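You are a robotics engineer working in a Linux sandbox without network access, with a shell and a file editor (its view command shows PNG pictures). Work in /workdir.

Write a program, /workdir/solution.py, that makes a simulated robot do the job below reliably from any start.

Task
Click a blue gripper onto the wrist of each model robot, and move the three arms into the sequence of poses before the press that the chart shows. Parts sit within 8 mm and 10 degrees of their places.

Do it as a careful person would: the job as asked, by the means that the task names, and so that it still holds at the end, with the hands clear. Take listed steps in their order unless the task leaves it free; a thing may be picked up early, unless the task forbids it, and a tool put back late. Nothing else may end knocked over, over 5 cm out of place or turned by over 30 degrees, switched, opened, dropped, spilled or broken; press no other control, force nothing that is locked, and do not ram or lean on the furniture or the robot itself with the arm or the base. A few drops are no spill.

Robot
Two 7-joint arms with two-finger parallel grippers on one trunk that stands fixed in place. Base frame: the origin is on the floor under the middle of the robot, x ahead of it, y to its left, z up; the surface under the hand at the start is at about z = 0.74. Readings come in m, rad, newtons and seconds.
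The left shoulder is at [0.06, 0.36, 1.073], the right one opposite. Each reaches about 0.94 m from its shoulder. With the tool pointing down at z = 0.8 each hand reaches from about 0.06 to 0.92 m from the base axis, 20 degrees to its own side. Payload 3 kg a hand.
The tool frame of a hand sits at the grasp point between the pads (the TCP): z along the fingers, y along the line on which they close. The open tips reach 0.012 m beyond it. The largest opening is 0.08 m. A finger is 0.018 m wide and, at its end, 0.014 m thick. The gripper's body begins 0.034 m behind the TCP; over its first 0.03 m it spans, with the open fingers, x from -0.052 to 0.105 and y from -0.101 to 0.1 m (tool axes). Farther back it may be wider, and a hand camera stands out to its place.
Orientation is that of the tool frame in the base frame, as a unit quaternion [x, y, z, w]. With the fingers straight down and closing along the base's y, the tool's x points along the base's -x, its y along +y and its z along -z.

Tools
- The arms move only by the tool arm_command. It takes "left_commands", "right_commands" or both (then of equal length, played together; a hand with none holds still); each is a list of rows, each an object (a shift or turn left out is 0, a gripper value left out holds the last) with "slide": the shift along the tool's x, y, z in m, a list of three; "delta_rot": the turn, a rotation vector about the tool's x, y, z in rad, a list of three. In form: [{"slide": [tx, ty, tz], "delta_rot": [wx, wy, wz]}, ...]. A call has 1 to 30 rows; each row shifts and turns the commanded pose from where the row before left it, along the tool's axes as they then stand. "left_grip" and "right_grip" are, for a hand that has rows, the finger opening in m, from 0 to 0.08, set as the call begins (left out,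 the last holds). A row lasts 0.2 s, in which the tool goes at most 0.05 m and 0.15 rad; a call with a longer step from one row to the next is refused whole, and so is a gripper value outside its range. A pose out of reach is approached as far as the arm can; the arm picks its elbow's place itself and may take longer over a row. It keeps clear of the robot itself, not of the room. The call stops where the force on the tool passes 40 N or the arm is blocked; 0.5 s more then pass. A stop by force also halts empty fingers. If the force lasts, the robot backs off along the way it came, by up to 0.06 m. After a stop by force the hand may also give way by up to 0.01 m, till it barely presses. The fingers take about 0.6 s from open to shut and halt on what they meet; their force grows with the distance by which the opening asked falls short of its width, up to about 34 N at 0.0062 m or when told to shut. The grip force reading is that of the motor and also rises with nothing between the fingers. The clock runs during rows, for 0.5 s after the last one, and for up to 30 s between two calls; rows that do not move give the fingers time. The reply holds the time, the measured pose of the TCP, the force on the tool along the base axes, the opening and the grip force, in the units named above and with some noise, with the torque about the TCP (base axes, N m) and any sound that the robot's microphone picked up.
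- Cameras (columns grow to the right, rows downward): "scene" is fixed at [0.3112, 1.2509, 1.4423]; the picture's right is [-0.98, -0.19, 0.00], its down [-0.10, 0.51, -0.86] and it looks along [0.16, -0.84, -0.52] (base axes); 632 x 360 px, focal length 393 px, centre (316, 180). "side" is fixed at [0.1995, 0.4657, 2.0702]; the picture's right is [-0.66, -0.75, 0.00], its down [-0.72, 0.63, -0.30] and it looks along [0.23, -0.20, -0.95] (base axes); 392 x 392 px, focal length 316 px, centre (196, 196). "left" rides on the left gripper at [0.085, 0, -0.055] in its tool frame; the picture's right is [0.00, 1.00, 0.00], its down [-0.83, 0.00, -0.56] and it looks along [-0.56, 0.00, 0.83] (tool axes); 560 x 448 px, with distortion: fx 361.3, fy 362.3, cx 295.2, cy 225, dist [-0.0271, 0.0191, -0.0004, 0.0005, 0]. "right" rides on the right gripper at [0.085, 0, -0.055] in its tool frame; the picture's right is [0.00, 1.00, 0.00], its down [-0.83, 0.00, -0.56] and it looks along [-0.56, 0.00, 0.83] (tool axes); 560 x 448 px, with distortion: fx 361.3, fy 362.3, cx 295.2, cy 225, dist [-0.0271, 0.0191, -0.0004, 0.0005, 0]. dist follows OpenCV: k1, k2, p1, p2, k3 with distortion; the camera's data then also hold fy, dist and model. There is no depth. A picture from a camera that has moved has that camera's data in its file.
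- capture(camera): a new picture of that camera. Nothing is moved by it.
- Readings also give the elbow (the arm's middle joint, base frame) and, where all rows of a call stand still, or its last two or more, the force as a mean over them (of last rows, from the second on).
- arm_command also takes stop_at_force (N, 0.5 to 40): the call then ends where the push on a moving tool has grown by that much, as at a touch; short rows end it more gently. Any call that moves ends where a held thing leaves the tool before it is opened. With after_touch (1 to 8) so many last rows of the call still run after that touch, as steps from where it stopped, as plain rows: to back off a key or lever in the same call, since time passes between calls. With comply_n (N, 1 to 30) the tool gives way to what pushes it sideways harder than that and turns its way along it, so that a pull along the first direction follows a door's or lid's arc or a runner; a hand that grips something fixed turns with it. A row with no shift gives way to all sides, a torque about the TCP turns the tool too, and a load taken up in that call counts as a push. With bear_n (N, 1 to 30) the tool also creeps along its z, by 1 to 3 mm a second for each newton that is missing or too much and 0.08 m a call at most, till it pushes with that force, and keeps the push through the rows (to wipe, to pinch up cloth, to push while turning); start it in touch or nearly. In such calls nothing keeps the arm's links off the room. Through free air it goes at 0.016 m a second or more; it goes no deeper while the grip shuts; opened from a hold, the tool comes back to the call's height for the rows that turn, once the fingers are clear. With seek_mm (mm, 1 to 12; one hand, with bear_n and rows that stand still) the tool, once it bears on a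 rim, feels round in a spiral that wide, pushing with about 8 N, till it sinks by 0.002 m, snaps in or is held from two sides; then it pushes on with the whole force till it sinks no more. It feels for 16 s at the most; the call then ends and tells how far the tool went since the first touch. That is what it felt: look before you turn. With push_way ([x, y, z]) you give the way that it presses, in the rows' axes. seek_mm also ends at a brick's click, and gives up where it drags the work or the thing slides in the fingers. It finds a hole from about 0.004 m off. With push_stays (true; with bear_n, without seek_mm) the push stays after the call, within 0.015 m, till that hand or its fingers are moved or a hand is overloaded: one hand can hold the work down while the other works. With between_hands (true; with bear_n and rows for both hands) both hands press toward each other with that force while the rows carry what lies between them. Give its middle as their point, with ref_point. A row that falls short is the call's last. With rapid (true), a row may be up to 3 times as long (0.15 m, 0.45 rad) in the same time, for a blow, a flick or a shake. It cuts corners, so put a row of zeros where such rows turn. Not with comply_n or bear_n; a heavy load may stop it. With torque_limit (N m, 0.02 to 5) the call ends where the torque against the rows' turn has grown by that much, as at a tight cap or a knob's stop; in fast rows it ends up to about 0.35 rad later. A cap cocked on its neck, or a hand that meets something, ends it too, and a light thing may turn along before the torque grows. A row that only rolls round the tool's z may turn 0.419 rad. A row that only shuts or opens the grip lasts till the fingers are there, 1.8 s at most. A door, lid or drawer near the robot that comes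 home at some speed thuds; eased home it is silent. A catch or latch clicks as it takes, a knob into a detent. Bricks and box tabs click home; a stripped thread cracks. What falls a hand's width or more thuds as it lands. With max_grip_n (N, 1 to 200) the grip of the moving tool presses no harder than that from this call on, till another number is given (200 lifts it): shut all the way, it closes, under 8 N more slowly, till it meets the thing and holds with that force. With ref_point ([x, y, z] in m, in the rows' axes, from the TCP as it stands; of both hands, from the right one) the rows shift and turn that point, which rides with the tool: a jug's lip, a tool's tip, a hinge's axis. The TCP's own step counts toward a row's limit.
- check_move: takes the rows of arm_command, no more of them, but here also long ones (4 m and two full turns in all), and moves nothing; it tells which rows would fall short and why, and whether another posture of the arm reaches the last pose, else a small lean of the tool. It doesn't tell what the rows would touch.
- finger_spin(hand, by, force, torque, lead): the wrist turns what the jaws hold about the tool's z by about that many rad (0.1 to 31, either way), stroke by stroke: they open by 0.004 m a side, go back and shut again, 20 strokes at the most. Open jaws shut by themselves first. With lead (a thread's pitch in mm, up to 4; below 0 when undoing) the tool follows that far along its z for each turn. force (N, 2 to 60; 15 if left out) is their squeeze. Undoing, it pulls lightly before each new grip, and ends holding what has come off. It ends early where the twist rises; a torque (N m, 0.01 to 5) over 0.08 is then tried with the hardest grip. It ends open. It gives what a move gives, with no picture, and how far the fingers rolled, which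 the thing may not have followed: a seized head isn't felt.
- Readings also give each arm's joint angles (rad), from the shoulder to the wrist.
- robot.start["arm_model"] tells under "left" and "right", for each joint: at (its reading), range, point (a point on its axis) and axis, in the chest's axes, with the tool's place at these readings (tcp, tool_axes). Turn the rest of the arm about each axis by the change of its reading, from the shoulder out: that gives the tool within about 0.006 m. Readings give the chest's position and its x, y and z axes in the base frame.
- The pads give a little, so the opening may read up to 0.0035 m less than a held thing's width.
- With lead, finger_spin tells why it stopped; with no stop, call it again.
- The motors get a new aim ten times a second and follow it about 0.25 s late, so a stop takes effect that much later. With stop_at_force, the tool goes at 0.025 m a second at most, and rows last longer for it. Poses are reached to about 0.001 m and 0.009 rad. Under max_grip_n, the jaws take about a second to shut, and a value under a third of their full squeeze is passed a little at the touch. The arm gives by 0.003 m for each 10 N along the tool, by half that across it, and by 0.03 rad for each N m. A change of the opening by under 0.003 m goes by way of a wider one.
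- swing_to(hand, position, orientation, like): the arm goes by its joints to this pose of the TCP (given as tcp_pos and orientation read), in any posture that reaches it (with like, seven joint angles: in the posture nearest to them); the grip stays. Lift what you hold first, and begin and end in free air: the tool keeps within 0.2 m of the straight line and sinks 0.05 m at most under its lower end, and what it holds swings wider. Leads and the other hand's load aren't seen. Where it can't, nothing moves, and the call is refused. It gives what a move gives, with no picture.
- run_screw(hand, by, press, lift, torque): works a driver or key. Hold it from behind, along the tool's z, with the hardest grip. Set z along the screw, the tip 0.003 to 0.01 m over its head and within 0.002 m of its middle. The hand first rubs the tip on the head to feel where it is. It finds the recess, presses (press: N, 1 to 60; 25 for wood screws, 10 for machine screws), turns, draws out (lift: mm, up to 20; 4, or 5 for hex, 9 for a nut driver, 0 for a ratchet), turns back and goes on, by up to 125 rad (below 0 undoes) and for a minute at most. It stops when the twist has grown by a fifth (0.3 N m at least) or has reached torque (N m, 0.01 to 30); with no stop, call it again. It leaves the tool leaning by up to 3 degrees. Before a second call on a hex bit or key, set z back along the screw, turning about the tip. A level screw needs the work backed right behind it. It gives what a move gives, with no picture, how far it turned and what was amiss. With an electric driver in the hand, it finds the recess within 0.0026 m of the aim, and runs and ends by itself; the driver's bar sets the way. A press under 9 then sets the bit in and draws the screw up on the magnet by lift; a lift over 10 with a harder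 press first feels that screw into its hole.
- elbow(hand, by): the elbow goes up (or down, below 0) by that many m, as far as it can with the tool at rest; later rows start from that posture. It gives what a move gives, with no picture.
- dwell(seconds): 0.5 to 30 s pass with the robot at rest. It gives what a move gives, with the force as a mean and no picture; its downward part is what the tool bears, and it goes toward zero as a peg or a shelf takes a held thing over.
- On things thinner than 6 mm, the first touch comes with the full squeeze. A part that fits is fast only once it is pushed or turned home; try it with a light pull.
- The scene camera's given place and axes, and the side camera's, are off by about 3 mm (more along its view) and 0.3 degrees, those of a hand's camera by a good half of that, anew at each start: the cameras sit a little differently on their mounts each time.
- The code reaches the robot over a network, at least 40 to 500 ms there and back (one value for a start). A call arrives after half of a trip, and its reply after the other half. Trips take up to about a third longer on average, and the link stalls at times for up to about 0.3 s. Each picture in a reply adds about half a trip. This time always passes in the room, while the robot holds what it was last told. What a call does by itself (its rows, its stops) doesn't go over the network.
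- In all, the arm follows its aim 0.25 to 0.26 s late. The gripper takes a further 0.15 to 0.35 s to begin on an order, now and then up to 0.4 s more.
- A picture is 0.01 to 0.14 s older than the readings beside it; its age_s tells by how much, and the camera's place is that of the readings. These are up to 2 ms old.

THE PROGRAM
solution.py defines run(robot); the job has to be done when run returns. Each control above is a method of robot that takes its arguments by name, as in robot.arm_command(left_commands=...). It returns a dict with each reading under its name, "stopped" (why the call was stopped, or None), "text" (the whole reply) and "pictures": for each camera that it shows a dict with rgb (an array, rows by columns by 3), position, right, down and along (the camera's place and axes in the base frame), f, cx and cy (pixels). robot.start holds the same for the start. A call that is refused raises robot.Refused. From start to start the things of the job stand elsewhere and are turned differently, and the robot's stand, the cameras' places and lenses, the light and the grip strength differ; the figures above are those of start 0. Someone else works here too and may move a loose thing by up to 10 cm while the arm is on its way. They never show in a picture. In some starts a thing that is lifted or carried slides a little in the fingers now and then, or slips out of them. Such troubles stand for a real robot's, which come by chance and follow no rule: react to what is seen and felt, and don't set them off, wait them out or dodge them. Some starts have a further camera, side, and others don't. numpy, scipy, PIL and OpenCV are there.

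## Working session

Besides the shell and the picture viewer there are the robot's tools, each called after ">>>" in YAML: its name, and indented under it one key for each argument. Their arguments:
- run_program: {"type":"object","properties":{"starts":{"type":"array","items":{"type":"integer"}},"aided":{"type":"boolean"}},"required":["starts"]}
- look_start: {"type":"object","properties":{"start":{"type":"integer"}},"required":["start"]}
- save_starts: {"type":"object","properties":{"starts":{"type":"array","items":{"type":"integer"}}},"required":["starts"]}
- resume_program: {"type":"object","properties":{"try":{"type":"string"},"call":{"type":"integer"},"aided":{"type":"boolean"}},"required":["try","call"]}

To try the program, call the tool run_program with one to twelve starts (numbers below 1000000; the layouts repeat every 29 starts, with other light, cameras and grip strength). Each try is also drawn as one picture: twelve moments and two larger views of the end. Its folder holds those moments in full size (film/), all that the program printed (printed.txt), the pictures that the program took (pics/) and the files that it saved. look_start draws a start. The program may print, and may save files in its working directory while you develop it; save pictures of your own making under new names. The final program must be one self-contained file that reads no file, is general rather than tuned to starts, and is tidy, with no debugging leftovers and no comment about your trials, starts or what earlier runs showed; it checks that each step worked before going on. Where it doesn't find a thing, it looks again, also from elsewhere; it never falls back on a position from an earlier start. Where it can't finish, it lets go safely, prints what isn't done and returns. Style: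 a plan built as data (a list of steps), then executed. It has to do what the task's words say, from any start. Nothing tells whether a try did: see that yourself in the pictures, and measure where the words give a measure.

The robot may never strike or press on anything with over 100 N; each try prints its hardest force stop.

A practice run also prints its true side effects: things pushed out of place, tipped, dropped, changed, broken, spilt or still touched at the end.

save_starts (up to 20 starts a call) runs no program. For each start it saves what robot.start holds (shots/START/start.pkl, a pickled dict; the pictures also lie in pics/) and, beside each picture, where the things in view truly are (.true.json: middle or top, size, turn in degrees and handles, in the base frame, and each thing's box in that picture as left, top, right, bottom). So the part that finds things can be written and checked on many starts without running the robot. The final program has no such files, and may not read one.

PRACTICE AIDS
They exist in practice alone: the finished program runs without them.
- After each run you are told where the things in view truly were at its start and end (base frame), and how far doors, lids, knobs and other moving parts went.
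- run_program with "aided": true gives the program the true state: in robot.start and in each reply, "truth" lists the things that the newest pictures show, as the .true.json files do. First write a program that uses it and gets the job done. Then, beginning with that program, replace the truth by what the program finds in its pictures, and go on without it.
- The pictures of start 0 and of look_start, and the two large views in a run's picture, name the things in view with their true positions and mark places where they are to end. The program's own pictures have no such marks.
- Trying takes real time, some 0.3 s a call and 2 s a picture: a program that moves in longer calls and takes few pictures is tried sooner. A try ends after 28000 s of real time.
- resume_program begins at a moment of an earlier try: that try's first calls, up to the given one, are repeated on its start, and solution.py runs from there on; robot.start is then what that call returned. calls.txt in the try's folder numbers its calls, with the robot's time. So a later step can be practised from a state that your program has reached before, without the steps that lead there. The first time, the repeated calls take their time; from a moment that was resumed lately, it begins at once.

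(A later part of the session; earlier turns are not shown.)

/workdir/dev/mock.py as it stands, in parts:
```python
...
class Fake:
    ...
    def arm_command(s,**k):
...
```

>>> run_program:
  starts: [1002,1003,1004,1005,1006,1007,1008,1009,1010,1012]
  aided: true

```text
start 1002: the program ran to its end; ended at 242 s after 139 calls; force stops 0; side effects: none; picture: runs/016_start1002/film.png
truly, at the start (base frame, m): blue model gripper middle [0.588, -0.146, 0.753], turned -52.0 degrees; blue model gripper middle [0.393, -0.076, 0.753], turned -81.0 degrees; blue model gripper middle [0.509, -0.199, 0.753], turned 159.0 degrees; middle model robot wrist middle [0.57, 0.215, 0.932], turned to -90.0 degrees (shut -90.0, open 90.0); middle model robot forearm middle [0.495, 0.215, 0.923], turned to 135.0 degrees (shut 45.0, open 135.0); left model robot wrist middle [0.57, 0.415, 0.932], turned to -90.0 degrees (shut -90.0, open 90.0); right model robot wrist middle [0.57, 0.015, 0.932], turned to -90.0 degrees (shut -90.0, open 90.0); middle model robot upper arm middle [0.521, 0.215, 0.867], turned to -45.0 degrees (shut -45.0, open 45.0); left model robot forearm middle [0.495, 0.415, 0.923], turned to 135.0 degrees (shut 45.0, open 135.0); right model robot forearm middle [0.495, 0.015, 0.923], turned to 135.0 degrees (shut 45.0, open 135.0); right model robot upper arm middle [0.521, 0.015, 0.867], turned to -45.0 degrees (shut -45.0, open 45.0); left model robot upper arm middle [0.521, 0.415, 0.867], turned to -45.0 degrees (shut -45.0, open 45.0); middle model robot turret middle [0.547, 0.215, 0.8], turned to -0.0 degrees (shut -90.0, open 90.0); brown sample box lid flap middle [0.54, -0.393, 0.741], turned to 0.0 degrees (shut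 90.0, open 0.0); right model robot turret middle [0.547, 0.015, 0.8], turned to -0.0 degrees (shut -90.0, open 90.0)
truly, at the end (base frame, m): blue model gripper middle [0.571, 0.215, 0.961], turned -7.0 degrees; blue model gripper middle [0.571, 0.415, 0.961], turned -80.0 degrees; blue model gripper middle [0.57, 0.015, 0.961], turned 159.0 degrees; left model robot forearm middle [0.496, 0.415, 0.923], turned to 135.0 degrees (shut 45.0, open 135.0); left model robot wrist middle [0.571, 0.415, 0.932], turned to -89.9 degrees (shut -90.0, open 90.0); left model robot upper arm middle [0.522, 0.415, 0.867], turned to -44.7 degrees (shut -45.0, open 45.0); brown sample box left lid wing middle [0.446, -0.489, 0.741], turned to 0.0 degrees (shut 90.0, open 0.0)
truly, parts that move: middle model robot wrist turns from -90 (shut) to 90 (open) degrees: -90 at the start, -90 to -89.7 on the way, -89.7 at the end; middle model robot forearm turns from 45 (shut) to 135 (open) degrees: 135 at the start, 135 to 135 on the way, 135 at the end; left model robot wrist turns from -90 (shut) to 90 (open) degrees: -90 at the start, -90 to -89.9 on the way, -89.9 at the end; right model robot wrist turns from -90 (shut) to 90 (open) degrees: -90 at the start, -90 to -90 on the way, -90 at the end; middle model robot upper arm turns from -45 (shut) to 45 (open) degrees: -45 at the start, -45 to -44.4 on the way, -44.6 at the end; left model robot forearm turns from 45 (shut) to 135 (open) degrees: 135 at the start, 135 to 135 on the way, 135 at the end; right model robot forearm turns from 45 (shut) to 135 (open) degrees: 135 at the start, 135 to 135 on the way, 135 at the end; right model robot upper arm turns from -45 (shut) to 45 (open) degrees: -45 at the start, -45 to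 -45 on the way, -45 at the end
All three models carry a blue gripper and stand as the chart shows.

start 1003: the program ran to its end; ended at 272 s after 148 calls; force stops 0; side effects: none; picture: runs/016_start1003/film.png
truly, at the start (base frame, m): blue model gripper middle [0.494, -0.072, 0.753], turned -1.0 degrees; blue model gripper middle [0.403, -0.158, 0.753], turned -124.0 degrees; blue model gripper middle [0.619, -0.069, 0.753], turned 83.0 degrees; middle model robot wrist middle [0.57, 0.265, 0.932], turned to -90.0 degrees (shut -90.0, open 90.0); middle model robot forearm middle [0.495, 0.265, 0.923], turned to 135.0 degrees (shut 45.0, open 135.0); left model robot wrist middle [0.57, 0.465, 0.932], turned to -90.0 degrees (shut -90.0, open 90.0); left model robot forearm middle [0.495, 0.465, 0.923], turned to 135.0 degrees (shut 45.0, open 135.0); middle model robot upper arm middle [0.521, 0.265, 0.867], turned to -45.0 degrees (shut -45.0, open 45.0); right model robot wrist middle [0.57, 0.065, 0.932], turned to -90.0 degrees (shut -90.0, open 90.0); left model robot upper arm middle [0.521, 0.465, 0.867], turned to -45.0 degrees (shut -45.0, open 45.0); right model robot forearm middle [0.495, 0.065, 0.923], turned to 135.0 degrees (shut 45.0, open 135.0); middle model robot turret middle [0.547, 0.265, 0.8], turned to -0.0 degrees (shut -90.0, open 90.0); right model robot upper arm middle [0.521, 0.065, 0.867], turned to -45.0 degrees (shut -45.0, open 45.0); left model robot turret middle [0.547, 0.465, 0.8], turned to -0.0 degrees (shut -90.0, open 90.0)
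truly, at the end (base frame, m): blue model gripper middle [0.571, 0.265, 0.961], turned 14.0 degrees; blue model gripper middle [0.571, 0.065, 0.961], turned -124.0 degrees; blue model gripper middle [0.571, 0.465, 0.961], turned 83.0 degrees; left model robot forearm middle [0.496, 0.465, 0.923], turned to 135.0 degrees (shut 45.0, open 135.0); left model robot wrist middle [0.571, 0.465, 0.932], turned to -89.9 degrees (shut -90.0, open 90.0); left model robot upper arm middle [0.522, 0.465, 0.867], turned to -44.6 degrees (shut -45.0, open 45.0); brown sample box left back ear middle [0.436, -0.547, 0.741], turned to 0.0 degrees (shut 90.0, open 0.0)
truly, parts that move: middle model robot wrist turns from -90 (shut) to 90 (open) degrees: -90 at the start, -90 to -90 on the way, -90 at the end; middle model robot forearm turns from 45 (shut) to 135 (open) degrees: 135 at the start, 135 to 135 on the way, 135 at the end; left model robot wrist turns from -90 (shut) to 90 (open) degrees: -90 at the start, -90 to -89.9 on the way, -89.9 at the end; left model robot forearm turns from 45 (shut) to 135 (open) degrees: 135 at the start, 135 to 135 on the way, 135 at the end; middle model robot upper arm turns from -45 (shut) to 45 (open) degrees: -45 at the start, -45 to -44.6 on the way, -44.6 at the end; right model robot wrist turns from -90 (shut) to 90 (open) degrees: -90 at the start, -90 to -89.9 on the way, -89.9 at the end; left model robot upper arm turns from -45 (shut) to 45 (open) degrees: -45 at the start, -45 to -44.3 on the way, -44.6 at the end; right model robot forearm turns from 45 (shut) to 135 (open) degrees: 135 at the start, 135 to 135 on the way, 135 at the end
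All three models carry a blue gripper and stand as the chart shows.

start 1004: the program ran to its end; ended at 807 s after 441 calls; force stops 0; side effects: none; picture: runs/016_start1004/film.png
truly, at the start (base frame, m): blue model gripper middle [0.616, -0.206, 0.753], turned -85.0 degrees; blue model gripper middle [0.513, -0.356, 0.753], turned -90.0 degrees; blue model gripper middle [0.478, -0.284, 0.753], turned -26.0 degrees; middle model robot wrist middle [0.52, 0.115, 0.932], turned to -90.0 degrees (shut -90.0, open 90.0); right model robot wrist middle [0.52, -0.085, 0.932], turned to -90.0 degrees (shut -90.0, open 90.0); middle model robot forearm middle [0.445, 0.115, 0.923], turned to 135.0 degrees (shut 45.0, open 135.0); right model robot forearm middle [0.445, -0.085, 0.923], turned to 135.0 degrees (shut 45.0, open 135.0); middle model robot upper arm middle [0.471, 0.115, 0.867], turned to -45.0 degrees (shut -45.0, open 45.0); left model robot wrist middle [0.52, 0.315, 0.932], turned to -90.0 degrees (shut -90.0, open 90.0); right model robot upper arm middle [0.471, -0.085, 0.867], turned to -45.0 degrees (shut -45.0, open 45.0); left model robot forearm middle [0.445, 0.315, 0.923], turned to 135.0 degrees (shut 45.0, open 135.0); middle model robot turret middle [0.497, 0.115, 0.8], turned to -0.0 degrees (shut -90.0, open 90.0); left model robot upper arm middle [0.471, 0.315, 0.867], turned to -45.0 degrees (shut -45.0, open 45.0); right model robot turret middle [0.497, -0.085, 0.8], turned to -0.0 degrees (shut -90.0, open 90.0)
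truly, at the end (base frame, m): blue model gripper middle [0.613, -0.223, 0.756], turned -61.0 degrees; blue model gripper middle [0.564, -0.504, 0.755], turned 97.0 degrees; blue model gripper middle [0.52, 0.315, 0.961], turned -15.0 degrees; left model robot forearm middle [0.445, 0.315, 0.923], turned to 134.9 degrees (shut 45.0, open 135.0); left model robot wrist middle [0.52, 0.315, 0.932], turned to -90.0 degrees (shut -90.0, open 90.0); brown sample box left lid wing middle [0.396, -0.589, 0.741], turned to 0.0 degrees (shut 90.0, open 0.0)
truly, parts that move: middle model robot wrist turns from -90 (shut) to 90 (open) degrees: -90 at the start, -90 to -90 on the way, -90 at the end; right model robot wrist turns from -90 (shut) to 90 (open) degrees: -90 at the start, -90 to -90 on the way, -90 at the end; middle model robot forearm turns from 45 (shut) to 135 (open) degrees: 135 at the start, 135 to 135 on the way, 135 at the end; right model robot forearm turns from 45 (shut) to 135 (open) degrees: 135 at the start, 135 to 135 on the way, 135 at the end; middle model robot upper arm turns from -45 (shut) to 45 (open) degrees: -45 at the start, -45 to -45 on the way, -45 at the end; left model robot wrist turns from -90 (shut) to 90 (open) degrees: -90 at the start, -90 to -90 on the way, -90 at the end; right model robot upper arm turns from -45 (shut) to 45 (open) degrees: -45 at the start, -45 to -45 on the way, -45 at the end; left model robot forearm turns from 45 (shut) to 135 (open) degrees: 135 at the start, 134.9 to 135 on the way, 134.9 at the end
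Gripper for B: the right hand did not arrive (stopped in row 7 (right hand): the held thing left the tool; the commanded pose is now the measured one).
Gripper for B: no gripper is seen between the fingers.
Gripper for B: the gripper is no longer where it was seen.
Gripper for B: the gripper is no longer where it was seen.
Gripper for B: the gripper is no longer where it was seen.
Gripper for B: the gripper is no longer where it was seen.
Gripper for B: the gripper is no longer where it was seen.
Gripper for B: the gripper is no longer where it was seen.
Stopped: the gripper could not be fitted. Not done: click a blue gripper onto model B; click a blue gripper onto model C.

start 1005: the program ran to its end; ended at 236 s after 145 calls; force stops 0; side effects: none; picture: runs/016_start1005/film.png
truly, at the start (base frame, m): blue model gripper middle [0.367, -0.234, 0.753], turned 95.0 degrees; blue model gripper middle [0.303, -0.124, 0.753], turned 137.0 degrees; blue model gripper middle [0.494, -0.229, 0.753], turned -68.0 degrees; right model robot wrist middle [0.47, -0.035, 0.932], turned to -90.0 degrees (shut -90.0, open 90.0); middle model robot wrist middle [0.47, 0.165, 0.932], turned to -90.0 degrees (shut -90.0, open 90.0); right model robot forearm middle [0.395, -0.035, 0.923], turned to 135.0 degrees (shut 45.0, open 135.0); middle model robot forearm middle [0.395, 0.165, 0.923], turned to 135.0 degrees (shut 45.0, open 135.0); right model robot upper arm middle [0.421, -0.035, 0.867], turned to -45.0 degrees (shut -45.0, open 45.0); middle model robot upper arm middle [0.421, 0.165, 0.867], turned to -45.0 degrees (shut -45.0, open 45.0); right model robot turret middle [0.447, -0.035, 0.8], turned to -0.0 degrees (shut -90.0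, open 90.0); left model robot wrist middle [0.47, 0.365, 0.932], turned to -90.0 degrees (shut -90.0, open 90.0); middle model robot turret middle [0.447, 0.165, 0.8], turned to -0.0 degrees (shut -90.0, open 90.0); brown sample box lid flap middle [0.44, -0.442, 0.741], turned to 0.0 degrees (shut 90.0, open 0.0)
truly, at the end (base frame, m): blue model gripper middle [0.471, -0.035, 0.961], turned 95.0 degrees; blue model gripper middle [0.47, 0.365, 0.961], turned 137.0 degrees; blue model gripper middle [0.47, 0.165, 0.961], turned -113.0 degrees; left model robot forearm middle [0.395, 0.365, 0.923], turned to 135.0 degrees (shut 45.0, open 135.0); left model robot wrist middle [0.47, 0.365, 0.932], turned to -90.0 degrees (shut -90.0, open 90.0); left model robot upper arm middle [0.421, 0.365, 0.867], turned to -45.0 degrees (shut -45.0, open 45.0); brown sample box left lid wing middle [0.346, -0.539, 0.741], turned to 0.0 degrees (shut 90.0, open 0.0)
truly, parts that move: right model robot wrist turns from -90 (shut) to 90 (open) degrees: -90 at the start, -90 to -90 on the way, -90 at the end; middle model robot wrist turns from -90 (shut) to 90 (open) degrees: -90 at the start, -90 to -90 on the way, -90 at the end; right model robot forearm turns from 45 (shut) to 135 (open) degrees: 135 at the start, 135 to 135 on the way, 135 at the end; middle model robot forearm turns from 45 (shut) to 135 (open) degrees: 135 at the start, 135 to 135 on the way, 135 at the end; right model robot upper arm turns from -45 (shut) to 45 (open) degrees: -45 at the start, -45 to -44.2 on the way, -44.6 at the end; middle model robot upper arm turns from -45 (shut) to 45 (open) degrees: -45 at the start, -45 to -44.8 on the way, -44.9 at the end; right model robot turret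 turns from -90 (shut) to 90 (open) degrees: -0 at the start, -0.2 to -0 on the way, -0.2 at the end; left model robot wrist turns from -90 (shut) to 90 (open) degrees: -90 at the start, -90 to -90 on the way, -90 at the end
All three models carry a blue gripper and stand as the chart shows.

start 1006: the program ran to its end; ended at 250 s after 152 calls; force stops 0; side effects: none; picture: runs/016_start1006/film.png
truly, at the start (base frame, m): blue model gripper middle [0.63, -0.162, 0.753], turned -74.0 degrees; blue model gripper middle [0.393, -0.222, 0.753], turned 20.0 degrees; blue model gripper middle [0.35, -0.081, 0.753], turned 122.0 degrees; middle model robot wrist middle [0.52, 0.115, 0.932], turned to -90.0 degrees (shut -90.0, open 90.0); middle model robot forearm middle [0.445, 0.115, 0.923], turned to 135.0 degrees (shut 45.0, open 135.0); right model robot wrist middle [0.52, -0.085, 0.932], turned to -90.0 degrees (shut -90.0, open 90.0); middle model robot upper arm middle [0.471, 0.115, 0.867], turned to -45.0 degrees (shut -45.0, open 45.0); right model robot forearm middle [0.445, -0.085, 0.923], turned to 135.0 degrees (shut 45.0, open 135.0); left model robot wrist middle [0.52, 0.315, 0.932], turned to -90.0 degrees (shut -90.0, open 90.0); left model robot forearm middle [0.445, 0.315, 0.923], turned to 135.0 degrees (shut 45.0, open 135.0); right model robot upper arm middle [0.471, -0.085, 0.867], turned to -45.0 degrees (shut -45.0, open 45.0); middle model robot turret middle [0.497, 0.115, 0.8], turned to -0.0 degrees (shut -90.0, open 90.0); left model robot upper arm middle [0.471, 0.315, 0.867], turned to -45.0 degrees (shut -45.0, open 45.0); right model robot turret middle [0.497, -0.085, 0.8], turned to -0.0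 degrees (shut -90.0, open 90.0); brown sample box lid flap middle [0.49, -0.492, 0.741], turned to 0.0 degrees (shut 90.0, open 0.0)
truly, at the end (base frame, m): blue model gripper middle [0.521, -0.085, 0.961], turned -89.0 degrees; blue model gripper middle [0.52, 0.315, 0.961], turned 19.0 degrees; blue model gripper middle [0.52, 0.115, 0.961], turned 120.0 degrees; left model robot forearm middle [0.445, 0.315, 0.923], turned to 135.0 degrees (shut 45.0, open 135.0); left model robot wrist middle [0.52, 0.315, 0.932], turned to -89.9 degrees (shut -90.0, open 90.0); brown sample box left lid wing middle [0.396, -0.589, 0.741], turned to 0.0 degrees (shut 90.0, open 0.0)
truly, parts that move: middle model robot wrist turns from -90 (shut) to 90 (open) degrees: -90 at the start, -90 to -90 on the way, -90 at the end; middle model robot forearm turns from 45 (shut) to 135 (open) degrees: 135 at the start, 135 to 135 on the way, 135 at the end; right model robot wrist turns from -90 (shut) to 90 (open) degrees: -90 at the start, -90 to -89.7 on the way, -89.7 at the end; middle model robot upper arm turns from -45 (shut) to 45 (open) degrees: -45 at the start, -45 to -44.9 on the way, -45 at the end; right model robot forearm turns from 45 (shut) to 135 (open) degrees: 135 at the start, 135 to 135 on the way, 135 at the end; left model robot wrist turns from -90 (shut) to 90 (open) degrees: -90 at the start, -90 to -89.9 on the way, -89.9 at the end; left model robot forearm turns from 45 (shut) to 135 (open) degrees: 135 at the start, 135 to 135 on the way, 135 at the end; right model robot upper arm turns from -45 (shut) to 45 (open) degrees: -45 at the start, -45 to -44.4 on the way, -44.6 at the end
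All three models carry a blue gripper and stand as the chart shows.

start 1007: the program ran to its end; ended at 279 s after 160 calls; force stops 0; side effects: none; picture: runs/016_start1007/film.png
truly, at the start (base frame, m): blue model gripper middle [0.454, -0.218, 0.753], turned 155.0 degrees; blue model gripper middle [0.457, -0.101, 0.753], turned 62.0 degrees; blue model gripper middle [0.681, -0.182, 0.753], turned -35.0 degrees; middle model robot wrist middle [0.52, 0.215, 0.932], turned to -90.0 degrees (shut -90.0, open 90.0); right model robot wrist middle [0.52, 0.015, 0.932], turned to -90.0 degrees (shut -90.0, open 90.0); middle model robot forearm middle [0.445, 0.215, 0.923], turned to 135.0 degrees (shut 45.0, open 135.0); right model robot forearm middle [0.445, 0.015, 0.923], turned to 135.0 degrees (shut 45.0, open 135.0); middle model robot upper arm middle [0.471, 0.215, 0.867], turned to -45.0 degrees (shut -45.0, open 45.0); right model robot upper arm middle [0.471, 0.015, 0.867], turned to -45.0 degrees (shut -45.0, open 45.0); left model robot wrist middle [0.52, 0.415, 0.932], turned to -90.0 degrees (shut -90.0, open 90.0); middle model robot turret middle [0.497, 0.215, 0.8], turned to -0.0 degrees (shut -90.0, open 90.0); right model robot turret middle [0.497, 0.015, 0.8], turned to -0.0 degrees (shut -90.0, open 90.0); left model robot forearm middle [0.445, 0.415, 0.923], turned to 135.0 degrees (shut 45.0, open 135.0); left model robot upper arm middle [0.471, 0.415, 0.867], turned to -45.0 degrees (shut -45.0, open 45.0)
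truly, at the end (base frame, m): blue model gripper middle [0.521, 0.415, 0.961], turned 156.0 degrees; blue model gripper middle [0.521, 0.215, 0.961], turned 110.0 degrees; blue model gripper middle [0.521, 0.015, 0.961], turned -35.0 degrees; left model robot forearm middle [0.445, 0.415, 0.923], turned to 135.0 degrees (shut 45.0, open 135.0); left model robot wrist middle [0.521, 0.415, 0.932], turned to -90.0 degrees (shut -90.0, open 90.0); left model robot upper arm middle [0.471, 0.415, 0.867], turned to -44.8 degrees (shut -45.0, open 45.0); brown sample box left lid wing middle [0.396, -0.489, 0.741], turned to 0.0 degrees (shut 90.0, open 0.0); brown sample box left back ear middle [0.386, -0.597, 0.741], turned to 0.0 degrees (shut 90.0, open 0.0)
truly, parts that move: middle model robot wrist turns from -90 (shut) to 90 (open) degrees: -90 at the start, -90 to -90 on the way, -90 at the end; right model robot wrist turns from -90 (shut) to 90 (open) degrees: -90 at the start, -90 to -90 on the way, -90 at the end; middle model robot forearm turns from 45 (shut) to 135 (open) degrees: 135 at the start, 135 to 135 on the way, 135 at the end; right model robot forearm turns from 45 (shut) to 135 (open) degrees: 135 at the start, 135 to 135 on the way, 135 at the end; middle model robot upper arm turns from -45 (shut) to 45 (open) degrees: -45 at the start, -45 to -44.8 on the way, -44.8 at the end; right model robot upper arm turns from -45 (shut) to 45 (open) degrees: -45 at the start, -45 to -44.4 on the way, -44.7 at the end; left model robot wrist turns from -90 (shut) to 90 (open) degrees: -90 at the start, -90 to -90 on the way, -90 at the end; middle model robot turret turns from -90 (shut) to 90 (open) degrees: -0 at the start, -0 to -0 on the way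, 0 at the end
Gripper for B: the gripper is no longer where it was seen.
All three models carry a blue gripper and stand as the chart shows.

start 1008: the program ran to its end; ended at 241 s after 142 calls; force stops 0; side effects: none; picture: runs/016_start1008/film.png
truly, at the start (base frame, m): blue model gripper middle [0.355, -0.012, 0.753], turned -123.0 degrees; blue model gripper middle [0.761, 0.028, 0.753], turned 95.0 degrees; blue model gripper middle [0.453, -0.153, 0.753], turned -20.0 degrees; middle model robot wrist middle [0.52, 0.265, 0.932], turned to -90.0 degrees (shut -90.0, open 90.0); middle model robot forearm middle [0.445, 0.265, 0.923], turned to 135.0 degrees (shut 45.0, open 135.0); right model robot wrist middle [0.52, 0.065, 0.932], turned to -90.0 degrees (shut -90.0, open 90.0); right model robot forearm middle [0.445, 0.065, 0.923], turned to 135.0 degrees (shut 45.0, open 135.0); middle model robot upper arm middle [0.471, 0.265, 0.867], turned to -45.0 degrees (shut -45.0, open 45.0); left model robot wrist middle [0.52, 0.465, 0.932], turned to -90.0 degrees (shut -90.0, open 90.0); left model robot forearm middle [0.445, 0.465, 0.923], turned to 135.0 degrees (shut 45.0, open 135.0); right model robot upper arm middle [0.471, 0.065, 0.867], turned to -45.0 degrees (shut -45.0, open 45.0); middle model robot turret middle [0.497, 0.265, 0.8], turned to -0.0 degrees (shut -90.0, open 90.0); left model robot upper arm middle [0.471, 0.465, 0.867], turned to -45.0 degrees (shut -45.0, open 45.0); right model robot turret middle [0.497, 0.065, 0.8], turned to -0.0 degrees (shut -90.0, open 90.0)
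truly, at the end (base frame, m): blue model gripper middle [0.521, 0.465, 0.961], turned -123.0 degrees; blue model gripper middle [0.52, 0.065, 0.961], turned 95.0 degrees; blue model gripper middle [0.521, 0.265, 0.961], turned 25.0 degrees; left model robot forearm middle [0.445, 0.465, 0.923], turned to 135.0 degrees (shut 45.0, open 135.0); left model robot wrist middle [0.521, 0.465, 0.932], turned to -89.8 degrees (shut -90.0, open 90.0); left model robot upper arm middle [0.471, 0.465, 0.867], turned to -44.6 degrees (shut -45.0, open 45.0); left model robot turret middle [0.497, 0.465, 0.8], turned to 0.2 degrees (shut -90.0, open 90.0); brown sample box left back ear middle [0.386, -0.547, 0.741], turned to 0.0 degrees (shut 90.0, open 0.0); brown sample box left lid wing middle [0.396, -0.439, 0.741], turned to 0.0 degrees (shut 90.0, open 0.0); middle model robot forearm middle [0.445, 0.265, 0.923], turned to 135.0 degrees (shut 45.0, open 135.0)
truly, parts that move: middle model robot wrist turns from -90 (shut) to 90 (open) degrees: -90 at the start, -90 to -90 on the way, -90 at the end; middle model robot forearm turns from 45 (shut) to 135 (open) degrees: 135 at the start, 135 to 135 on the way, 135 at the end; right model robot wrist turns from -90 (shut) to 90 (open) degrees: -90 at the start, -90 to -90 on the way, -90 at the end; right model robot forearm turns from 45 (shut) to 135 (open) degrees: 135 at the start, 135 to 135 on the way, 135 at the end; middle model robot upper arm turns from -45 (shut) to 45 (open) degrees: -45 at the start, -45 to -44.7 on the way, -44.8 at the end; left model robot wrist turns from -90 (shut) to 90 (open) degrees: -90 at the start, -90 to -89.8 on the way, -89.8 at the end; left model robot forearm turns from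 45 (shut) to 135 (open) degrees: 135 at the start, 135 to 135 on the way, 135 at the end; right model robot upper arm turns from -45 (shut) to 45 (open) degrees: -45 at the start, -45 to -45 on the way, -45 at the end
All three models carry a blue gripper and stand as the chart shows.

start 1009: the program ran to its end; ended at 255 s after 143 calls; force stops 0; side effects: none; picture: runs/016_start1009/film.png
truly, at the start (base frame, m): blue model gripper middle [0.399, -0.181, 0.753], turned 36.0 degrees; blue model gripper middle [0.596, -0.225, 0.753], turned -134.0 degrees; blue model gripper middle [0.465, -0.097, 0.753], turned -128.0 degrees; right model robot wrist middle [0.57, 0.015, 0.932], turned to -90.0 degrees (shut -90.0, open 90.0); middle model robot wrist middle [0.57, 0.215, 0.932], turned to -90.0 degrees (shut -90.0, open 90.0); right model robot forearm middle [0.495, 0.015, 0.923], turned to 135.0 degrees (shut 45.0, open 135.0); middle model robot forearm middle [0.495, 0.215, 0.923], turned to 135.0 degrees (shut 45.0, open 135.0); right model robot upper arm middle [0.521, 0.015, 0.867], turned to -45.0 degrees (shut -45.0, open 45.0); middle model robot upper arm middle [0.521, 0.215, 0.867], turned to -45.0 degrees (shut -45.0, open 45.0); right model robot turret middle [0.547, 0.015, 0.8], turned to -0.0 degrees (shut -90.0, open 90.0); middle model robot turret middle [0.547, 0.215, 0.8], turned to -0.0 degrees (shut -90.0, open 90.0); left model robot wrist middle [0.57, 0.415, 0.932], turned to -90.0 degrees (shut -90.0, open 90.0); brown sample box lid flap middle [0.54, -0.393, 0.741], turned to 0.0 degrees (shut 90.0, open 0.0); left model robot forearm middle [0.495, 0.415, 0.923], turned to 135.0 degrees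 (shut 45.0, open 135.0); brown sample box lid middle [0.54, -0.492, 0.741], turned to 0.0 degrees (shut 90.0, open 0.0); brown sample box right lid wing middle [0.634, -0.489, 0.741], turned to 0.0 degrees (shut 90.0, open 0.0)
truly, at the end (base frame, m): blue model gripper middle [0.571, 0.215, 0.961], turned 81.0 degrees; blue model gripper middle [0.57, 0.015, 0.961], turned -134.0 degrees; blue model gripper middle [0.571, 0.415, 0.961], turned -128.0 degrees; left model robot forearm middle [0.496, 0.415, 0.923], turned to 135.0 degrees (shut 45.0, open 135.0); left model robot wrist middle [0.571, 0.415, 0.932], turned to -89.9 degrees (shut -90.0, open 90.0); left model robot upper arm middle [0.522, 0.415, 0.867], turned to -44.6 degrees (shut -45.0, open 45.0); brown sample box left lid wing middle [0.446, -0.489, 0.741], turned to 0.0 degrees (shut 90.0, open 0.0)
truly, parts that move: right model robot wrist turns from -90 (shut) to 90 (open) degrees: -90 at the start, -90 to -89.7 on the way, -89.7 at the end; middle model robot wrist turns from -90 (shut) to 90 (open) degrees: -90 at the start, -90 to -89.9 on the way, -89.9 at the end; right model robot forearm turns from 45 (shut) to 135 (open) degrees: 135 at the start, 135 to 135 on the way, 135 at the end; middle model robot forearm turns from 45 (shut) to 135 (open) degrees: 135 at the start, 135 to 135 on the way, 135 at the end; right model robot upper arm turns from -45 (shut) to 45 (open) degrees: -45 at the start, -45 to -45 on the way, -45 at the end; middle model robot upper arm turns from -45 (shut) to 45 (open) degrees: -45 at the start, -45 to -44.7 on the way, -44.8 at the end; right model robot turret turns from -90 (shut) to 90 (open) degrees: -0 at the start, -0.1 to -0 on the way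, -0.1 at the end; middle model robot turret turns from -90 (shut) to 90 (open) degrees: -0 at the start, -0 to -0 on the way, -0 at the end
All three models carry a blue gripper and stand as the chart shows.

start 1010: the program ran to its end; ended at 251 s after 162 calls; force stops 0; side effects: none; picture: runs/016_start1010/film.png
truly, at the start (base frame, m): blue model gripper middle [0.576, -0.348, 0.753], turned 177.0 degrees; blue model gripper middle [0.324, -0.285, 0.753], turned 86.0 degrees; blue model gripper middle [0.428, -0.213, 0.753], turned -172.0 degrees; middle model robot wrist middle [0.47, 0.115, 0.932], turned to -90.0 degrees (shut -90.0, open 90.0); right model robot wrist middle [0.47, -0.085, 0.932], turned to -90.0 degrees (shut -90.0, open 90.0); middle model robot forearm middle [0.395, 0.115, 0.923], turned to 135.0 degrees (shut 45.0, open 135.0); right model robot forearm middle [0.395, -0.085, 0.923], turned to 135.0 degrees (shut 45.0, open 135.0); middle model robot upper arm middle [0.421, 0.115, 0.867], turned to -45.0 degrees (shut -45.0, open 45.0); right model robot upper arm middle [0.421, -0.085, 0.867], turned to -45.0 degrees (shut -45.0, open 45.0); brown sample box lid flap middle [0.44, -0.492, 0.741], turned to 0.0 degrees (shut 90.0, open 0.0); brown sample box lid middle [0.44, -0.592, 0.741], turned to 0.0 degrees (shut 90.0, open 0.0); middle model robot turret middle [0.447, 0.115, 0.8], turned to -0.0 degrees (shut -90.0, open 90.0); right model robot turret middle [0.447, -0.085, 0.8], turned to -0.0 degrees (shut -90.0, open 90.0); brown sample box right lid wing middle [0.534, -0.589, 0.741], turned to 0.0 degrees (shut 90.0, open 0.0); brown sample box left lid wing middle [0.346, -0.589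, 0.741], turned to 0.0 degrees (shut 90.0, open 0.0); left model robot forearm middle [0.395, 0.315, 0.923], turned to 135.0 degrees (shut 45.0, open 135.0)
truly, at the end (base frame, m): blue model gripper middle [0.47, -0.085, 0.961], turned 169.0 degrees; blue model gripper middle [0.471, 0.115, 0.961], turned 42.0 degrees; blue model gripper middle [0.47, 0.315, 0.961], turned 178.0 degrees; left model robot forearm middle [0.395, 0.316, 0.923], turned to 134.9 degrees (shut 45.0, open 135.0); left model robot upper arm middle [0.421, 0.315, 0.867], turned to -45.0 degrees (shut -45.0, open 45.0); brown sample box left lid wing middle [0.346, -0.589, 0.741], turned to 0.0 degrees (shut 90.0, open 0.0); brown sample box lid flap middle [0.44, -0.492, 0.741], turned to 0.0 degrees (shut 90.0, open 0.0)
truly, parts that move: middle model robot wrist turns from -90 (shut) to 90 (open) degrees: -90 at the start, -90 to -89.8 on the way, -89.8 at the end; right model robot wrist turns from -90 (shut) to 90 (open) degrees: -90 at the start, -90 to -90 on the way, -90 at the end; middle model robot forearm turns from 45 (shut) to 135 (open) degrees: 135 at the start, 135 to 135 on the way, 135 at the end; right model robot forearm turns from 45 (shut) to 135 (open) degrees: 135 at the start, 135 to 135 on the way, 135 at the end; middle model robot upper arm turns from -45 (shut) to 45 (open) degrees: -45 at the start, -45 to -44.6 on the way, -44.7 at the end; right model robot upper arm turns from -45 (shut) to 45 (open) degrees: -45 at the start, -45 to -45 on the way, -45 at the end; brown sample box lid flap turns from 90 (shut) to 0 (open) degrees: 0 at the start, 0 to 0 on the way, 0 at the end; brown sample box lid turns from 90 (shut) to 0 (open) degrees: 0 at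 the start, 0 to 0 on the way, 0 at the end
All three models carry a blue gripper and stand as the chart shows.

start 1012: the program ran to its end; ended at 239 s after 151 calls; force stops 0; side effects: none; picture: runs/016_start1012/film.png
truly, at the start (base frame, m): blue model gripper middle [0.606, -0.062, 0.753], turned 55.0 degrees; blue model gripper middle [0.569, -0.196, 0.753], turned -98.0 degrees; blue model gripper middle [0.602, 0.062, 0.753], turned 149.0 degrees; middle model robot wrist middle [0.47, 0.265, 0.932], turned to -90.0 degrees (shut -90.0, open 90.0); middle model robot forearm middle [0.395, 0.265, 0.923], turned to 135.0 degrees (shut 45.0, open 135.0); right model robot wrist middle [0.47, 0.065, 0.932], turned to -90.0 degrees (shut -90.0, open 90.0); middle model robot upper arm middle [0.421, 0.265, 0.867], turned to -45.0 degrees (shut -45.0, open 45.0); right model robot forearm middle [0.395, 0.065, 0.923], turned to 135.0 degrees (shut 45.0, open 135.0); left model robot wrist middle [0.47, 0.465, 0.932], turned to -90.0 degrees (shut -90.0, open 90.0); right model robot upper arm middle [0.421, 0.065, 0.867], turned to -45.0 degrees (shut -45.0, open 45.0); left model robot forearm middle [0.395, 0.465, 0.923], turned to 135.0 degrees (shut 45.0, open 135.0); middle model robot turret middle [0.447, 0.265, 0.8], turned to -0.0 degrees (shut -90.0, open 90.0); left model robot upper arm middle [0.421, 0.465, 0.867], turned to -45.0 degrees (shut -45.0, open 45.0); right model robot turret middle [0.447, 0.065, 0.8], turned to -0.0 degrees (shut -90.0, open 90.0)
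truly, at the end (base frame, m): blue model gripper middle [0.47, 0.465, 0.961], turned 56.0 degrees; blue model gripper middle [0.47, 0.265, 0.961], turned -143.0 degrees; blue model gripper middle [0.47, 0.065, 0.961], turned 149.0 degrees; left model robot forearm middle [0.395, 0.465, 0.923], turned to 135.0 degrees (shut 45.0, open 135.0); left model robot wrist middle [0.47, 0.465, 0.932], turned to -90.0 degrees (shut -90.0, open 90.0); left model robot upper arm middle [0.421, 0.465, 0.867], turned to -44.9 degrees (shut -45.0, open 45.0); left model robot turret middle [0.447, 0.465, 0.8], turned to 0.1 degrees (shut -90.0, open 90.0); brown sample box left back ear middle [0.336, -0.547, 0.741], turned to 0.0 degrees (shut 90.0, open 0.0); middle model robot forearm middle [0.395, 0.265, 0.923], turned to 135.0 degrees (shut 45.0, open 135.0); brown sample box left lid wing middle [0.346, -0.439, 0.741], turned to 0.0 degrees (shut 90.0, open 0.0); brown sample box back wall middle [0.44, -0.547, 0.741], turned to -0.0 degrees (shut 90.0, open 0.0); brown sample box lid middle [0.44, -0.442, 0.741], turned to 0.0 degrees (shut 90.0, open 0.0); middle model robot wrist middle [0.47, 0.265, 0.932], turned to -90.0 degrees (shut -90.0, open 90.0)
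truly, parts that move: middle model robot wrist turns from -90 (shut) to 90 (open) degrees: -90 at the start, -90 to -90 on the way, -90 at the end; middle model robot forearm turns from 45 (shut) to 135 (open) degrees: 135 at the start, 135 to 135 on the way, 135 at the end; right model robot wrist turns from -90 (shut) to 90 (open) degrees: -90 at the start, -90 to -90 on the way, -90 at the end; middle model robot upper arm turns from -45 (shut) to 45 (open) degrees: -45 at the start, -45 to -44.8 on the way, -44.9 at the end; right model robot forearm turns from 45 (shut) to 135 (open) degrees: 135 at the start, 135 to 135 on the way, 135 at the end; left model robot wrist turns from -90 (shut) to 90 (open) degrees: -90 at the start, -90 to -90 on the way, -90 at the end; right model robot upper arm turns from -45 (shut) to 45 (open) degrees: -45 at the start, -45 to -45 on the way, -45 at the end; left model robot forearm turns from 45 (shut) to 135 (open) degrees: 135 at the start, 135 to 135 on the way, 135 at the end
All three models carry a blue gripper and stand as the chart shows.
```

```bash
cd /workdir; cut -c1-230 runs/016_start1004/log.txt | sed -n 10,42p; grep -h "in hand\|see pic" runs/016*/log.txt | python3 -c "
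import sys,re,numpy as np
for key in ('in hand','see'):
  pass
A={'in':[],'se':[]}
for l in sys.stdin:
    m=re.search(r'est-true \[([^\]]*)\]',l)
    if m: A['in' if 'in hand' in l else 'se'].append([float(x) for x in m.group(1).split()])
for k,v in A.items(): v=np.array(v); print(k,len(v),v.mean(0).round(2),v.std(0).round(2),np.abs(v).max(0))
"; grep -h "snap\|click home" runs/016*/log.txt | cut -c1-110 | awk '{print $9,$10,$11,$12,$13}' | tr '\n' ';'
```

```text
[68 t123] clicked A left
[76 t136] measure A pic 15 [ -0.1 -45.  134.9 -89.8] [-0.1, -44.9, 134.9, -90.0]
[83 t153] see pic 16 est-true [-1.1  0.6 -0. ] tilt 0
[85 t157] see pic 17 est-true [-1.7  0.7 -0.2] tilt 0
[93 t170]    right 1 rows [ 0.615  -0.2047  0.7557] F [ 0.7  0.3 -0.4] o 0.0383  
[94 t172]    right 7 rows [ 0.6167 -0.2091  0.8369] F [-0.2 -0.4 -0.6] o 0.0002 stopped in row 7 (right hand): the held thing left the tool; the commanded pose is now the measured one 
[94 t172]    SLIP ori [0.002, 1.0, -0.002, -0.001] [([0.613, -0.223, 0.756], 55), ([0.513, -0.356, 0.753], 0), ([0.52, 0.315, 0.961], 0)]
[95 t172] TROUBLE in pick the right hand did not arrive (stopped in row 7 (right hand): the held thing left the tool; the commanded pose is now the measured one)
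[96 t174]    right 1 rows [ 0.6167 -0.209   0.8369] F [ 0.4 -0.3  0.4] o 0.0002  
[142 t260] see pic 28 est-true [-1.   1.2 -0. ] tilt 0
[144 t264] see pic 29 est-true [-1.7  1.2 -0.2] tilt 0
[147 t270]    right 1 rows [ 0.511  -0.3549  0.7566] F [ 0.6 -0.3  0.1] o 0.0385  
[148 t272] picked right
[149 t272] TROUBLE in in_hand no gripper is seen between the fingers
[149 t272] TROUBLE in click_on no gripper is seen between the fingers
[150 t274]    right 1 rows [ 0.5133 -0.3552  0.8371] F [ 0.2  0.4 -0.3] o 0.0001 stopped in row 1 (right hand): the held thing left the tool; the commanded pose is now the measured one 
[150 t274]    SLIP ori [0.0, 1.0, 0.0, 0.002] [([0.613, -0.223, 0.756], 55), ([0.564, -0.504, 0.755], 172), ([0.52, 0.315, 0.961], 0)]
[197 t359] see pic 41 None
[197 t359] TROUBLE in pick the gripper is no longer where it was seen
[245 t447] see pic 51 None
[245 t447] TROUBLE in pick the gripper is no longer where it was seen
[293 t535] see pic 61 None
[293 t535] TROUBLE in pick the gripper is no longer where it was seen
[331 t608] swing left like off 0.10 []
[341 t622] see pic 71 None
[341 t622] TROUBLE in pick the gripper is no longer where it was seen
[389 t710] see pic 81 None
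[389 t710] TROUBLE in pick the gripper is no longer where it was seen
[427 t784] swing left like off 0.10 []
[437 t798] see pic 91 None
[437 t798] TROUBLE in pick the gripper is no longer where it was seen
[441 t807] end cpu 27
in 58 [-0.14  0.05 -0.15] [0.45 0.59 0.6 ] [1.5 1.2 2.2]
se 61 [-0.07  0.12 -0.01] [0.61 0.72 0.06] [1.7 2.1 0.2]
] F [-2.2 1.7 9.2];F [-0.5 3.1 9. ];F [0.5 2.4 8.4] o;F [-1.5 -2.7 11.9] o;F [-1.9 0.6 9.4] o;F [-3.1 4.3 8.9] o;F [-1.1 0.4 7.7] o;F [2. 0. 7.5] o;F [ 0.4 2.1 10.9];0.964 ] F [-3.3 3.6;F [ 0.5 -2.1 7.6];F [-1.5 2. 10.8] o;0.965 ] F [-2.4 -2.4;F [-0.4 -3.2 10.1] o;] F [-1. -1.9 6.6];F [-1.8 -4.4 11.2] o;F [-3.4 -0.7 8.3] o;F [-1.9 0.2 9.4] o;F [3.3 0.1 1.1] o;F [-1. -0.5 -0.1] o;F [-0.4 1.3 10. ];F [0.7 3.1 6.1] o;F [4.4 2.4 2.2] o;F [0.4 2.9 0.9] o;0.9644] F [ 2.3 -0.9;F [-1.9 -0.7 10.8] o;F [-1.7 4.8 11.7] o;F [1.4 0.6 9.1] o;
```

```bash
cd /workdir; cat > dev/exp_lift.py <<'E'
import numpy as np
GRIP=GRIP_HERE
def show(r,tag):
    print(tag,r.get('clock'),r.get('right_tcp_pos'),r.get('right_opening'),r.get('right_grip_force'),(r['stopped'] or '')[:60],[l for l in r['text'].split('\n') if 'heard' in l],[(t['centre'],t.get('tilt')) for t in r.get('truth') or [] if 'gripper' in t['name'] and t['centre'][1]<0.2])
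def run(robot):
    r=robot.arm_command(right_commands=[{}],right_grip=0,max_grip_n=GRIP); show(r,'shut')
    r=robot.arm_command(right_commands=[{'slide':[0,0,-0.08/6]}]*6+[{}]); show(r,'lift')
    robot.capture(camera='right')
    if not r['stopped']:
        r=robot.arm_command(right_commands=[{'slide':[0,0,-0.03]}]*6+[{}]); show(r,'rise')
    show(robot.capture(camera='scene'),'scene')
E
sed 's/GRIP_HERE/200/' dev/exp_lift.py > solution.py
```

```text
(no output)
```

>>> resume_program:
  try: "016_start1004"
  call: 92
  aided: true

```text
start 1004: the program ran to its end; ended at 168 s after 4 calls; force stops 0; side effects: none; picture: runs/017_start1004/film.png
truly, at the start (base frame, m): blue model gripper middle [0.616, -0.206, 0.753], turned -85.0 degrees; blue model gripper middle [0.513, -0.356, 0.753], turned -90.0 degrees; blue model gripper middle [0.478, -0.284, 0.753], turned -26.0 degrees; middle model robot wrist middle [0.52, 0.115, 0.932], turned to -90.0 degrees (shut -90.0, open 90.0); right model robot wrist middle [0.52, -0.085, 0.932], turned to -90.0 degrees (shut -90.0, open 90.0); middle model robot forearm middle [0.445, 0.115, 0.923], turned to 135.0 degrees (shut 45.0, open 135.0); right model robot forearm middle [0.445, -0.085, 0.923], turned to 135.0 degrees (shut 45.0, open 135.0); middle model robot upper arm middle [0.471, 0.115, 0.867], turned to -45.0 degrees (shut -45.0, open 45.0); left model robot wrist middle [0.52, 0.315, 0.932], turned to -90.0 degrees (shut -90.0, open 90.0); right model robot upper arm middle [0.471, -0.085, 0.867], turned to -45.0 degrees (shut -45.0, open 45.0); left model robot forearm middle [0.445, 0.315, 0.923], turned to 135.0 degrees (shut 45.0, open 135.0); middle model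 robot turret middle [0.497, 0.115, 0.8], turned to -0.0 degrees (shut -90.0, open 90.0); left model robot upper arm middle [0.471, 0.315, 0.867], turned to -45.0 degrees (shut -45.0, open 45.0); right model robot turret middle [0.497, -0.085, 0.8], turned to -0.0 degrees (shut -90.0, open 90.0)
truly, at the end (base frame, m): blue model gripper middle [0.606, -0.201, 0.756], turned -83.0 degrees; blue model gripper middle [0.513, -0.356, 0.753], turned -90.0 degrees; blue model gripper middle [0.521, 0.315, 0.961], turned -15.0 degrees; right model robot turret middle [0.497, -0.085, 0.8], turned to -0.0 degrees (shut -90.0, open 90.0); right model robot wrist middle [0.52, -0.085, 0.932], turned to -90.0 degrees (shut -90.0, open 90.0); right model robot upper arm middle [0.471, -0.085, 0.867], turned to -45.0 degrees (shut -45.0, open 45.0); right model robot forearm middle [0.445, -0.085, 0.923], turned to 135.0 degrees (shut 45.0, open 135.0); brown sample box lid flap middle [0.49, -0.493, 0.741], turned to 0.0 degrees (shut 90.0, open 0.0); middle model robot turret middle [0.497, 0.115, 0.8], turned to -0.0 degrees (shut -90.0, open 90.0); middle model robot wrist middle [0.52, 0.115, 0.932], turned to -90.0 degrees (shut -90.0, open 90.0); middle model robot upper arm middle [0.471, 0.115, 0.867], turned to -45.0 degrees (shut -45.0, open 45.0); middle model robot forearm middle [0.445, 0.115, 0.923], turned to 135.0 degrees (shut 45.0, open 135.0); brown sample box right lid wing middle [0.584, -0.589, 0.741], turned to 0.0 degrees (shut 90.0, open 0.0); left model robot forearm middle [0.446, 0.315, 0.923], turned to 135.0 degrees (shut 45.0, open 135.0)
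truly, parts that move: middle model robot wrist turns from -90 (shut) to 90 (open) degrees: -90 at the start, -90 to -90 on the way, -90 at the end; right model robot wrist turns from -90 (shut) to 90 (open) degrees: -90 at the start, -90 to -90 on the way, -90 at the end; middle model robot forearm turns from 45 (shut) to 135 (open) degrees: 135 at the start, 135 to 135 on the way, 135 at the end; right model robot forearm turns from 45 (shut) to 135 (open) degrees: 135 at the start, 135 to 135 on the way, 135 at the end; middle model robot upper arm turns from -45 (shut) to 45 (open) degrees: -45 at the start, -45 to -45 on the way, -45 at the end; left model robot wrist turns from -90 (shut) to 90 (open) degrees: -90 at the start, -90 to -90 on the way, -90 at the end; right model robot upper arm turns from -45 (shut) to 45 (open) degrees: -45 at the start, -45 to -45 on the way, -45 at the end; left model robot forearm turns from 45 (shut) to 135 (open) degrees: 135 at the start, 135 to 135 on the way, 135 at the end
shut 164.6 [0.6151, -0.2047, 0.7558] 0.0382 32.1  [] [([0.616, -0.205, 0.753], 0), ([0.513, -0.356, 0.753], 0)]
lift 167.1 [0.6149, -0.2048, 0.8353] 0.0 24.4 stopped in row 7 (right hand): the held thing left the tool; [] [([0.606, -0.201, 0.756], 55), ([0.513, -0.356, 0.753], 0)]
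scene None None None None  [] [([0.606, -0.201, 0.756], 55), ([0.513, -0.356, 0.753], 0)]
```

```bash
cd /workdir; sed 's/GRIP_HERE/6/' dev/exp_lift.py > solution.py
```

```text
(no output)
```

>>> resume_program:
  try: "016_start1004"
  call: 92
  aided: true

```text
start 1004: the program ran to its end; ended at 171 s after 5 calls; force stops 0; side effects: tm gripper a is still touched; picture: runs/018_start1004/film.png
truly, at the start (base frame, m): blue model gripper middle [0.616, -0.206, 0.753], turned -85.0 degrees; blue model gripper middle [0.513, -0.356, 0.753], turned -90.0 degrees; blue model gripper middle [0.478, -0.284, 0.753], turned -26.0 degrees; middle model robot wrist middle [0.52, 0.115, 0.932], turned to -90.0 degrees (shut -90.0, open 90.0); right model robot wrist middle [0.52, -0.085, 0.932], turned to -90.0 degrees (shut -90.0, open 90.0); middle model robot forearm middle [0.445, 0.115, 0.923], turned to 135.0 degrees (shut 45.0, open 135.0); right model robot forearm middle [0.445, -0.085, 0.923], turned to 135.0 degrees (shut 45.0, open 135.0); middle model robot upper arm middle [0.471, 0.115, 0.867], turned to -45.0 degrees (shut -45.0, open 45.0); left model robot wrist middle [0.52, 0.315, 0.932], turned to -90.0 degrees (shut -90.0, open 90.0); right model robot upper arm middle [0.471, -0.085, 0.867], turned to -45.0 degrees (shut -45.0, open 45.0); left model robot forearm middle [0.445, 0.315, 0.923], turned to 135.0 degrees (shut 45.0, open 135.0); middle model robot turret middle [0.497, 0.115, 0.8], turned to -0.0 degrees (shut -90.0, open 90.0); left model robot upper arm middle [0.471, 0.315, 0.867], turned to -45.0 degrees (shut -45.0, open 45.0); right model robot turret middle [0.497, -0.085, 0.8], turned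 to -0.0 degrees (shut -90.0, open 90.0)
truly, at the end (base frame, m): blue model gripper middle [0.617, -0.205, 1.013], turned -85.0 degrees; blue model gripper middle [0.513, -0.356, 0.753], turned -90.0 degrees; blue model gripper middle [0.521, 0.315, 0.961], turned -15.0 degrees; right model robot wrist middle [0.52, -0.085, 0.932], turned to -90.0 degrees (shut -90.0, open 90.0); right model robot forearm middle [0.445, -0.085, 0.923], turned to 135.0 degrees (shut 45.0, open 135.0); right model robot upper arm middle [0.471, -0.085, 0.867], turned to -45.0 degrees (shut -45.0, open 45.0); right model robot turret middle [0.497, -0.085, 0.8], turned to -0.0 degrees (shut -90.0, open 90.0); middle model robot wrist middle [0.52, 0.115, 0.932], turned to -90.0 degrees (shut -90.0, open 90.0); middle model robot forearm middle [0.445, 0.115, 0.923], turned to 135.0 degrees (shut 45.0, open 135.0); middle model robot upper arm middle [0.471, 0.115, 0.867], turned to -45.0 degrees (shut -45.0, open 45.0); middle model robot turret middle [0.497, 0.115, 0.8], turned to -0.0 degrees (shut -90.0, open 90.0); left model robot forearm middle [0.446, 0.315, 0.923], turned to 135.0 degrees (shut 45.0, open 135.0); brown sample box lid flap middle [0.49, -0.493, 0.741], turned to 0.0 degrees (shut 90.0, open 0.0); left model robot wrist middle [0.521, 0.315, 0.932], turned to -90.0 degrees (shut -90.0, open 90.0)
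truly, parts that move: middle model robot wrist turns from -90 (shut) to 90 (open) degrees: -90 at the start, -90 to -90 on the way, -90 at the end; right model robot wrist turns from -90 (shut) to 90 (open) degrees: -90 at the start, -90 to -90 on the way, -90 at the end; middle model robot forearm turns from 45 (shut) to 135 (open) degrees: 135 at the start, 135 to 135 on the way, 135 at the end; right model robot forearm turns from 45 (shut) to 135 (open) degrees: 135 at the start, 135 to 135 on the way, 135 at the end; middle model robot upper arm turns from -45 (shut) to 45 (open) degrees: -45 at the start, -45 to -45 on the way, -45 at the end; left model robot wrist turns from -90 (shut) to 90 (open) degrees: -90 at the start, -90 to -90 on the way, -90 at the end; right model robot upper arm turns from -45 (shut) to 45 (open) degrees: -45 at the start, -45 to -45 on the way, -45 at the end; left model robot forearm turns from 45 (shut) to 135 (open) degrees: 135 at the start, 135 to 135 on the way, 135 at the end
shut 165.5 [0.6146, -0.2046, 0.7559] 0.0392 8.5  [] [([0.615, -0.205, 0.753], 0), ([0.513, -0.356, 0.753], 0)]
lift 167.8 [0.615, -0.2047, 0.8349] 0.0392 7.9  [] [([0.616, -0.205, 0.832], 0), ([0.513, -0.356, 0.753], 0)]
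rise 170.7 [0.6156, -0.2046, 1.0158] 0.0392 8.4  [] [([0.617, -0.205, 1.013], 0), ([0.513, -0.356, 0.753], 0)]
scene None None None None  [] [([0.617, -0.205, 1.013], 0), ([0.513, -0.356, 0.753], 0)]
```

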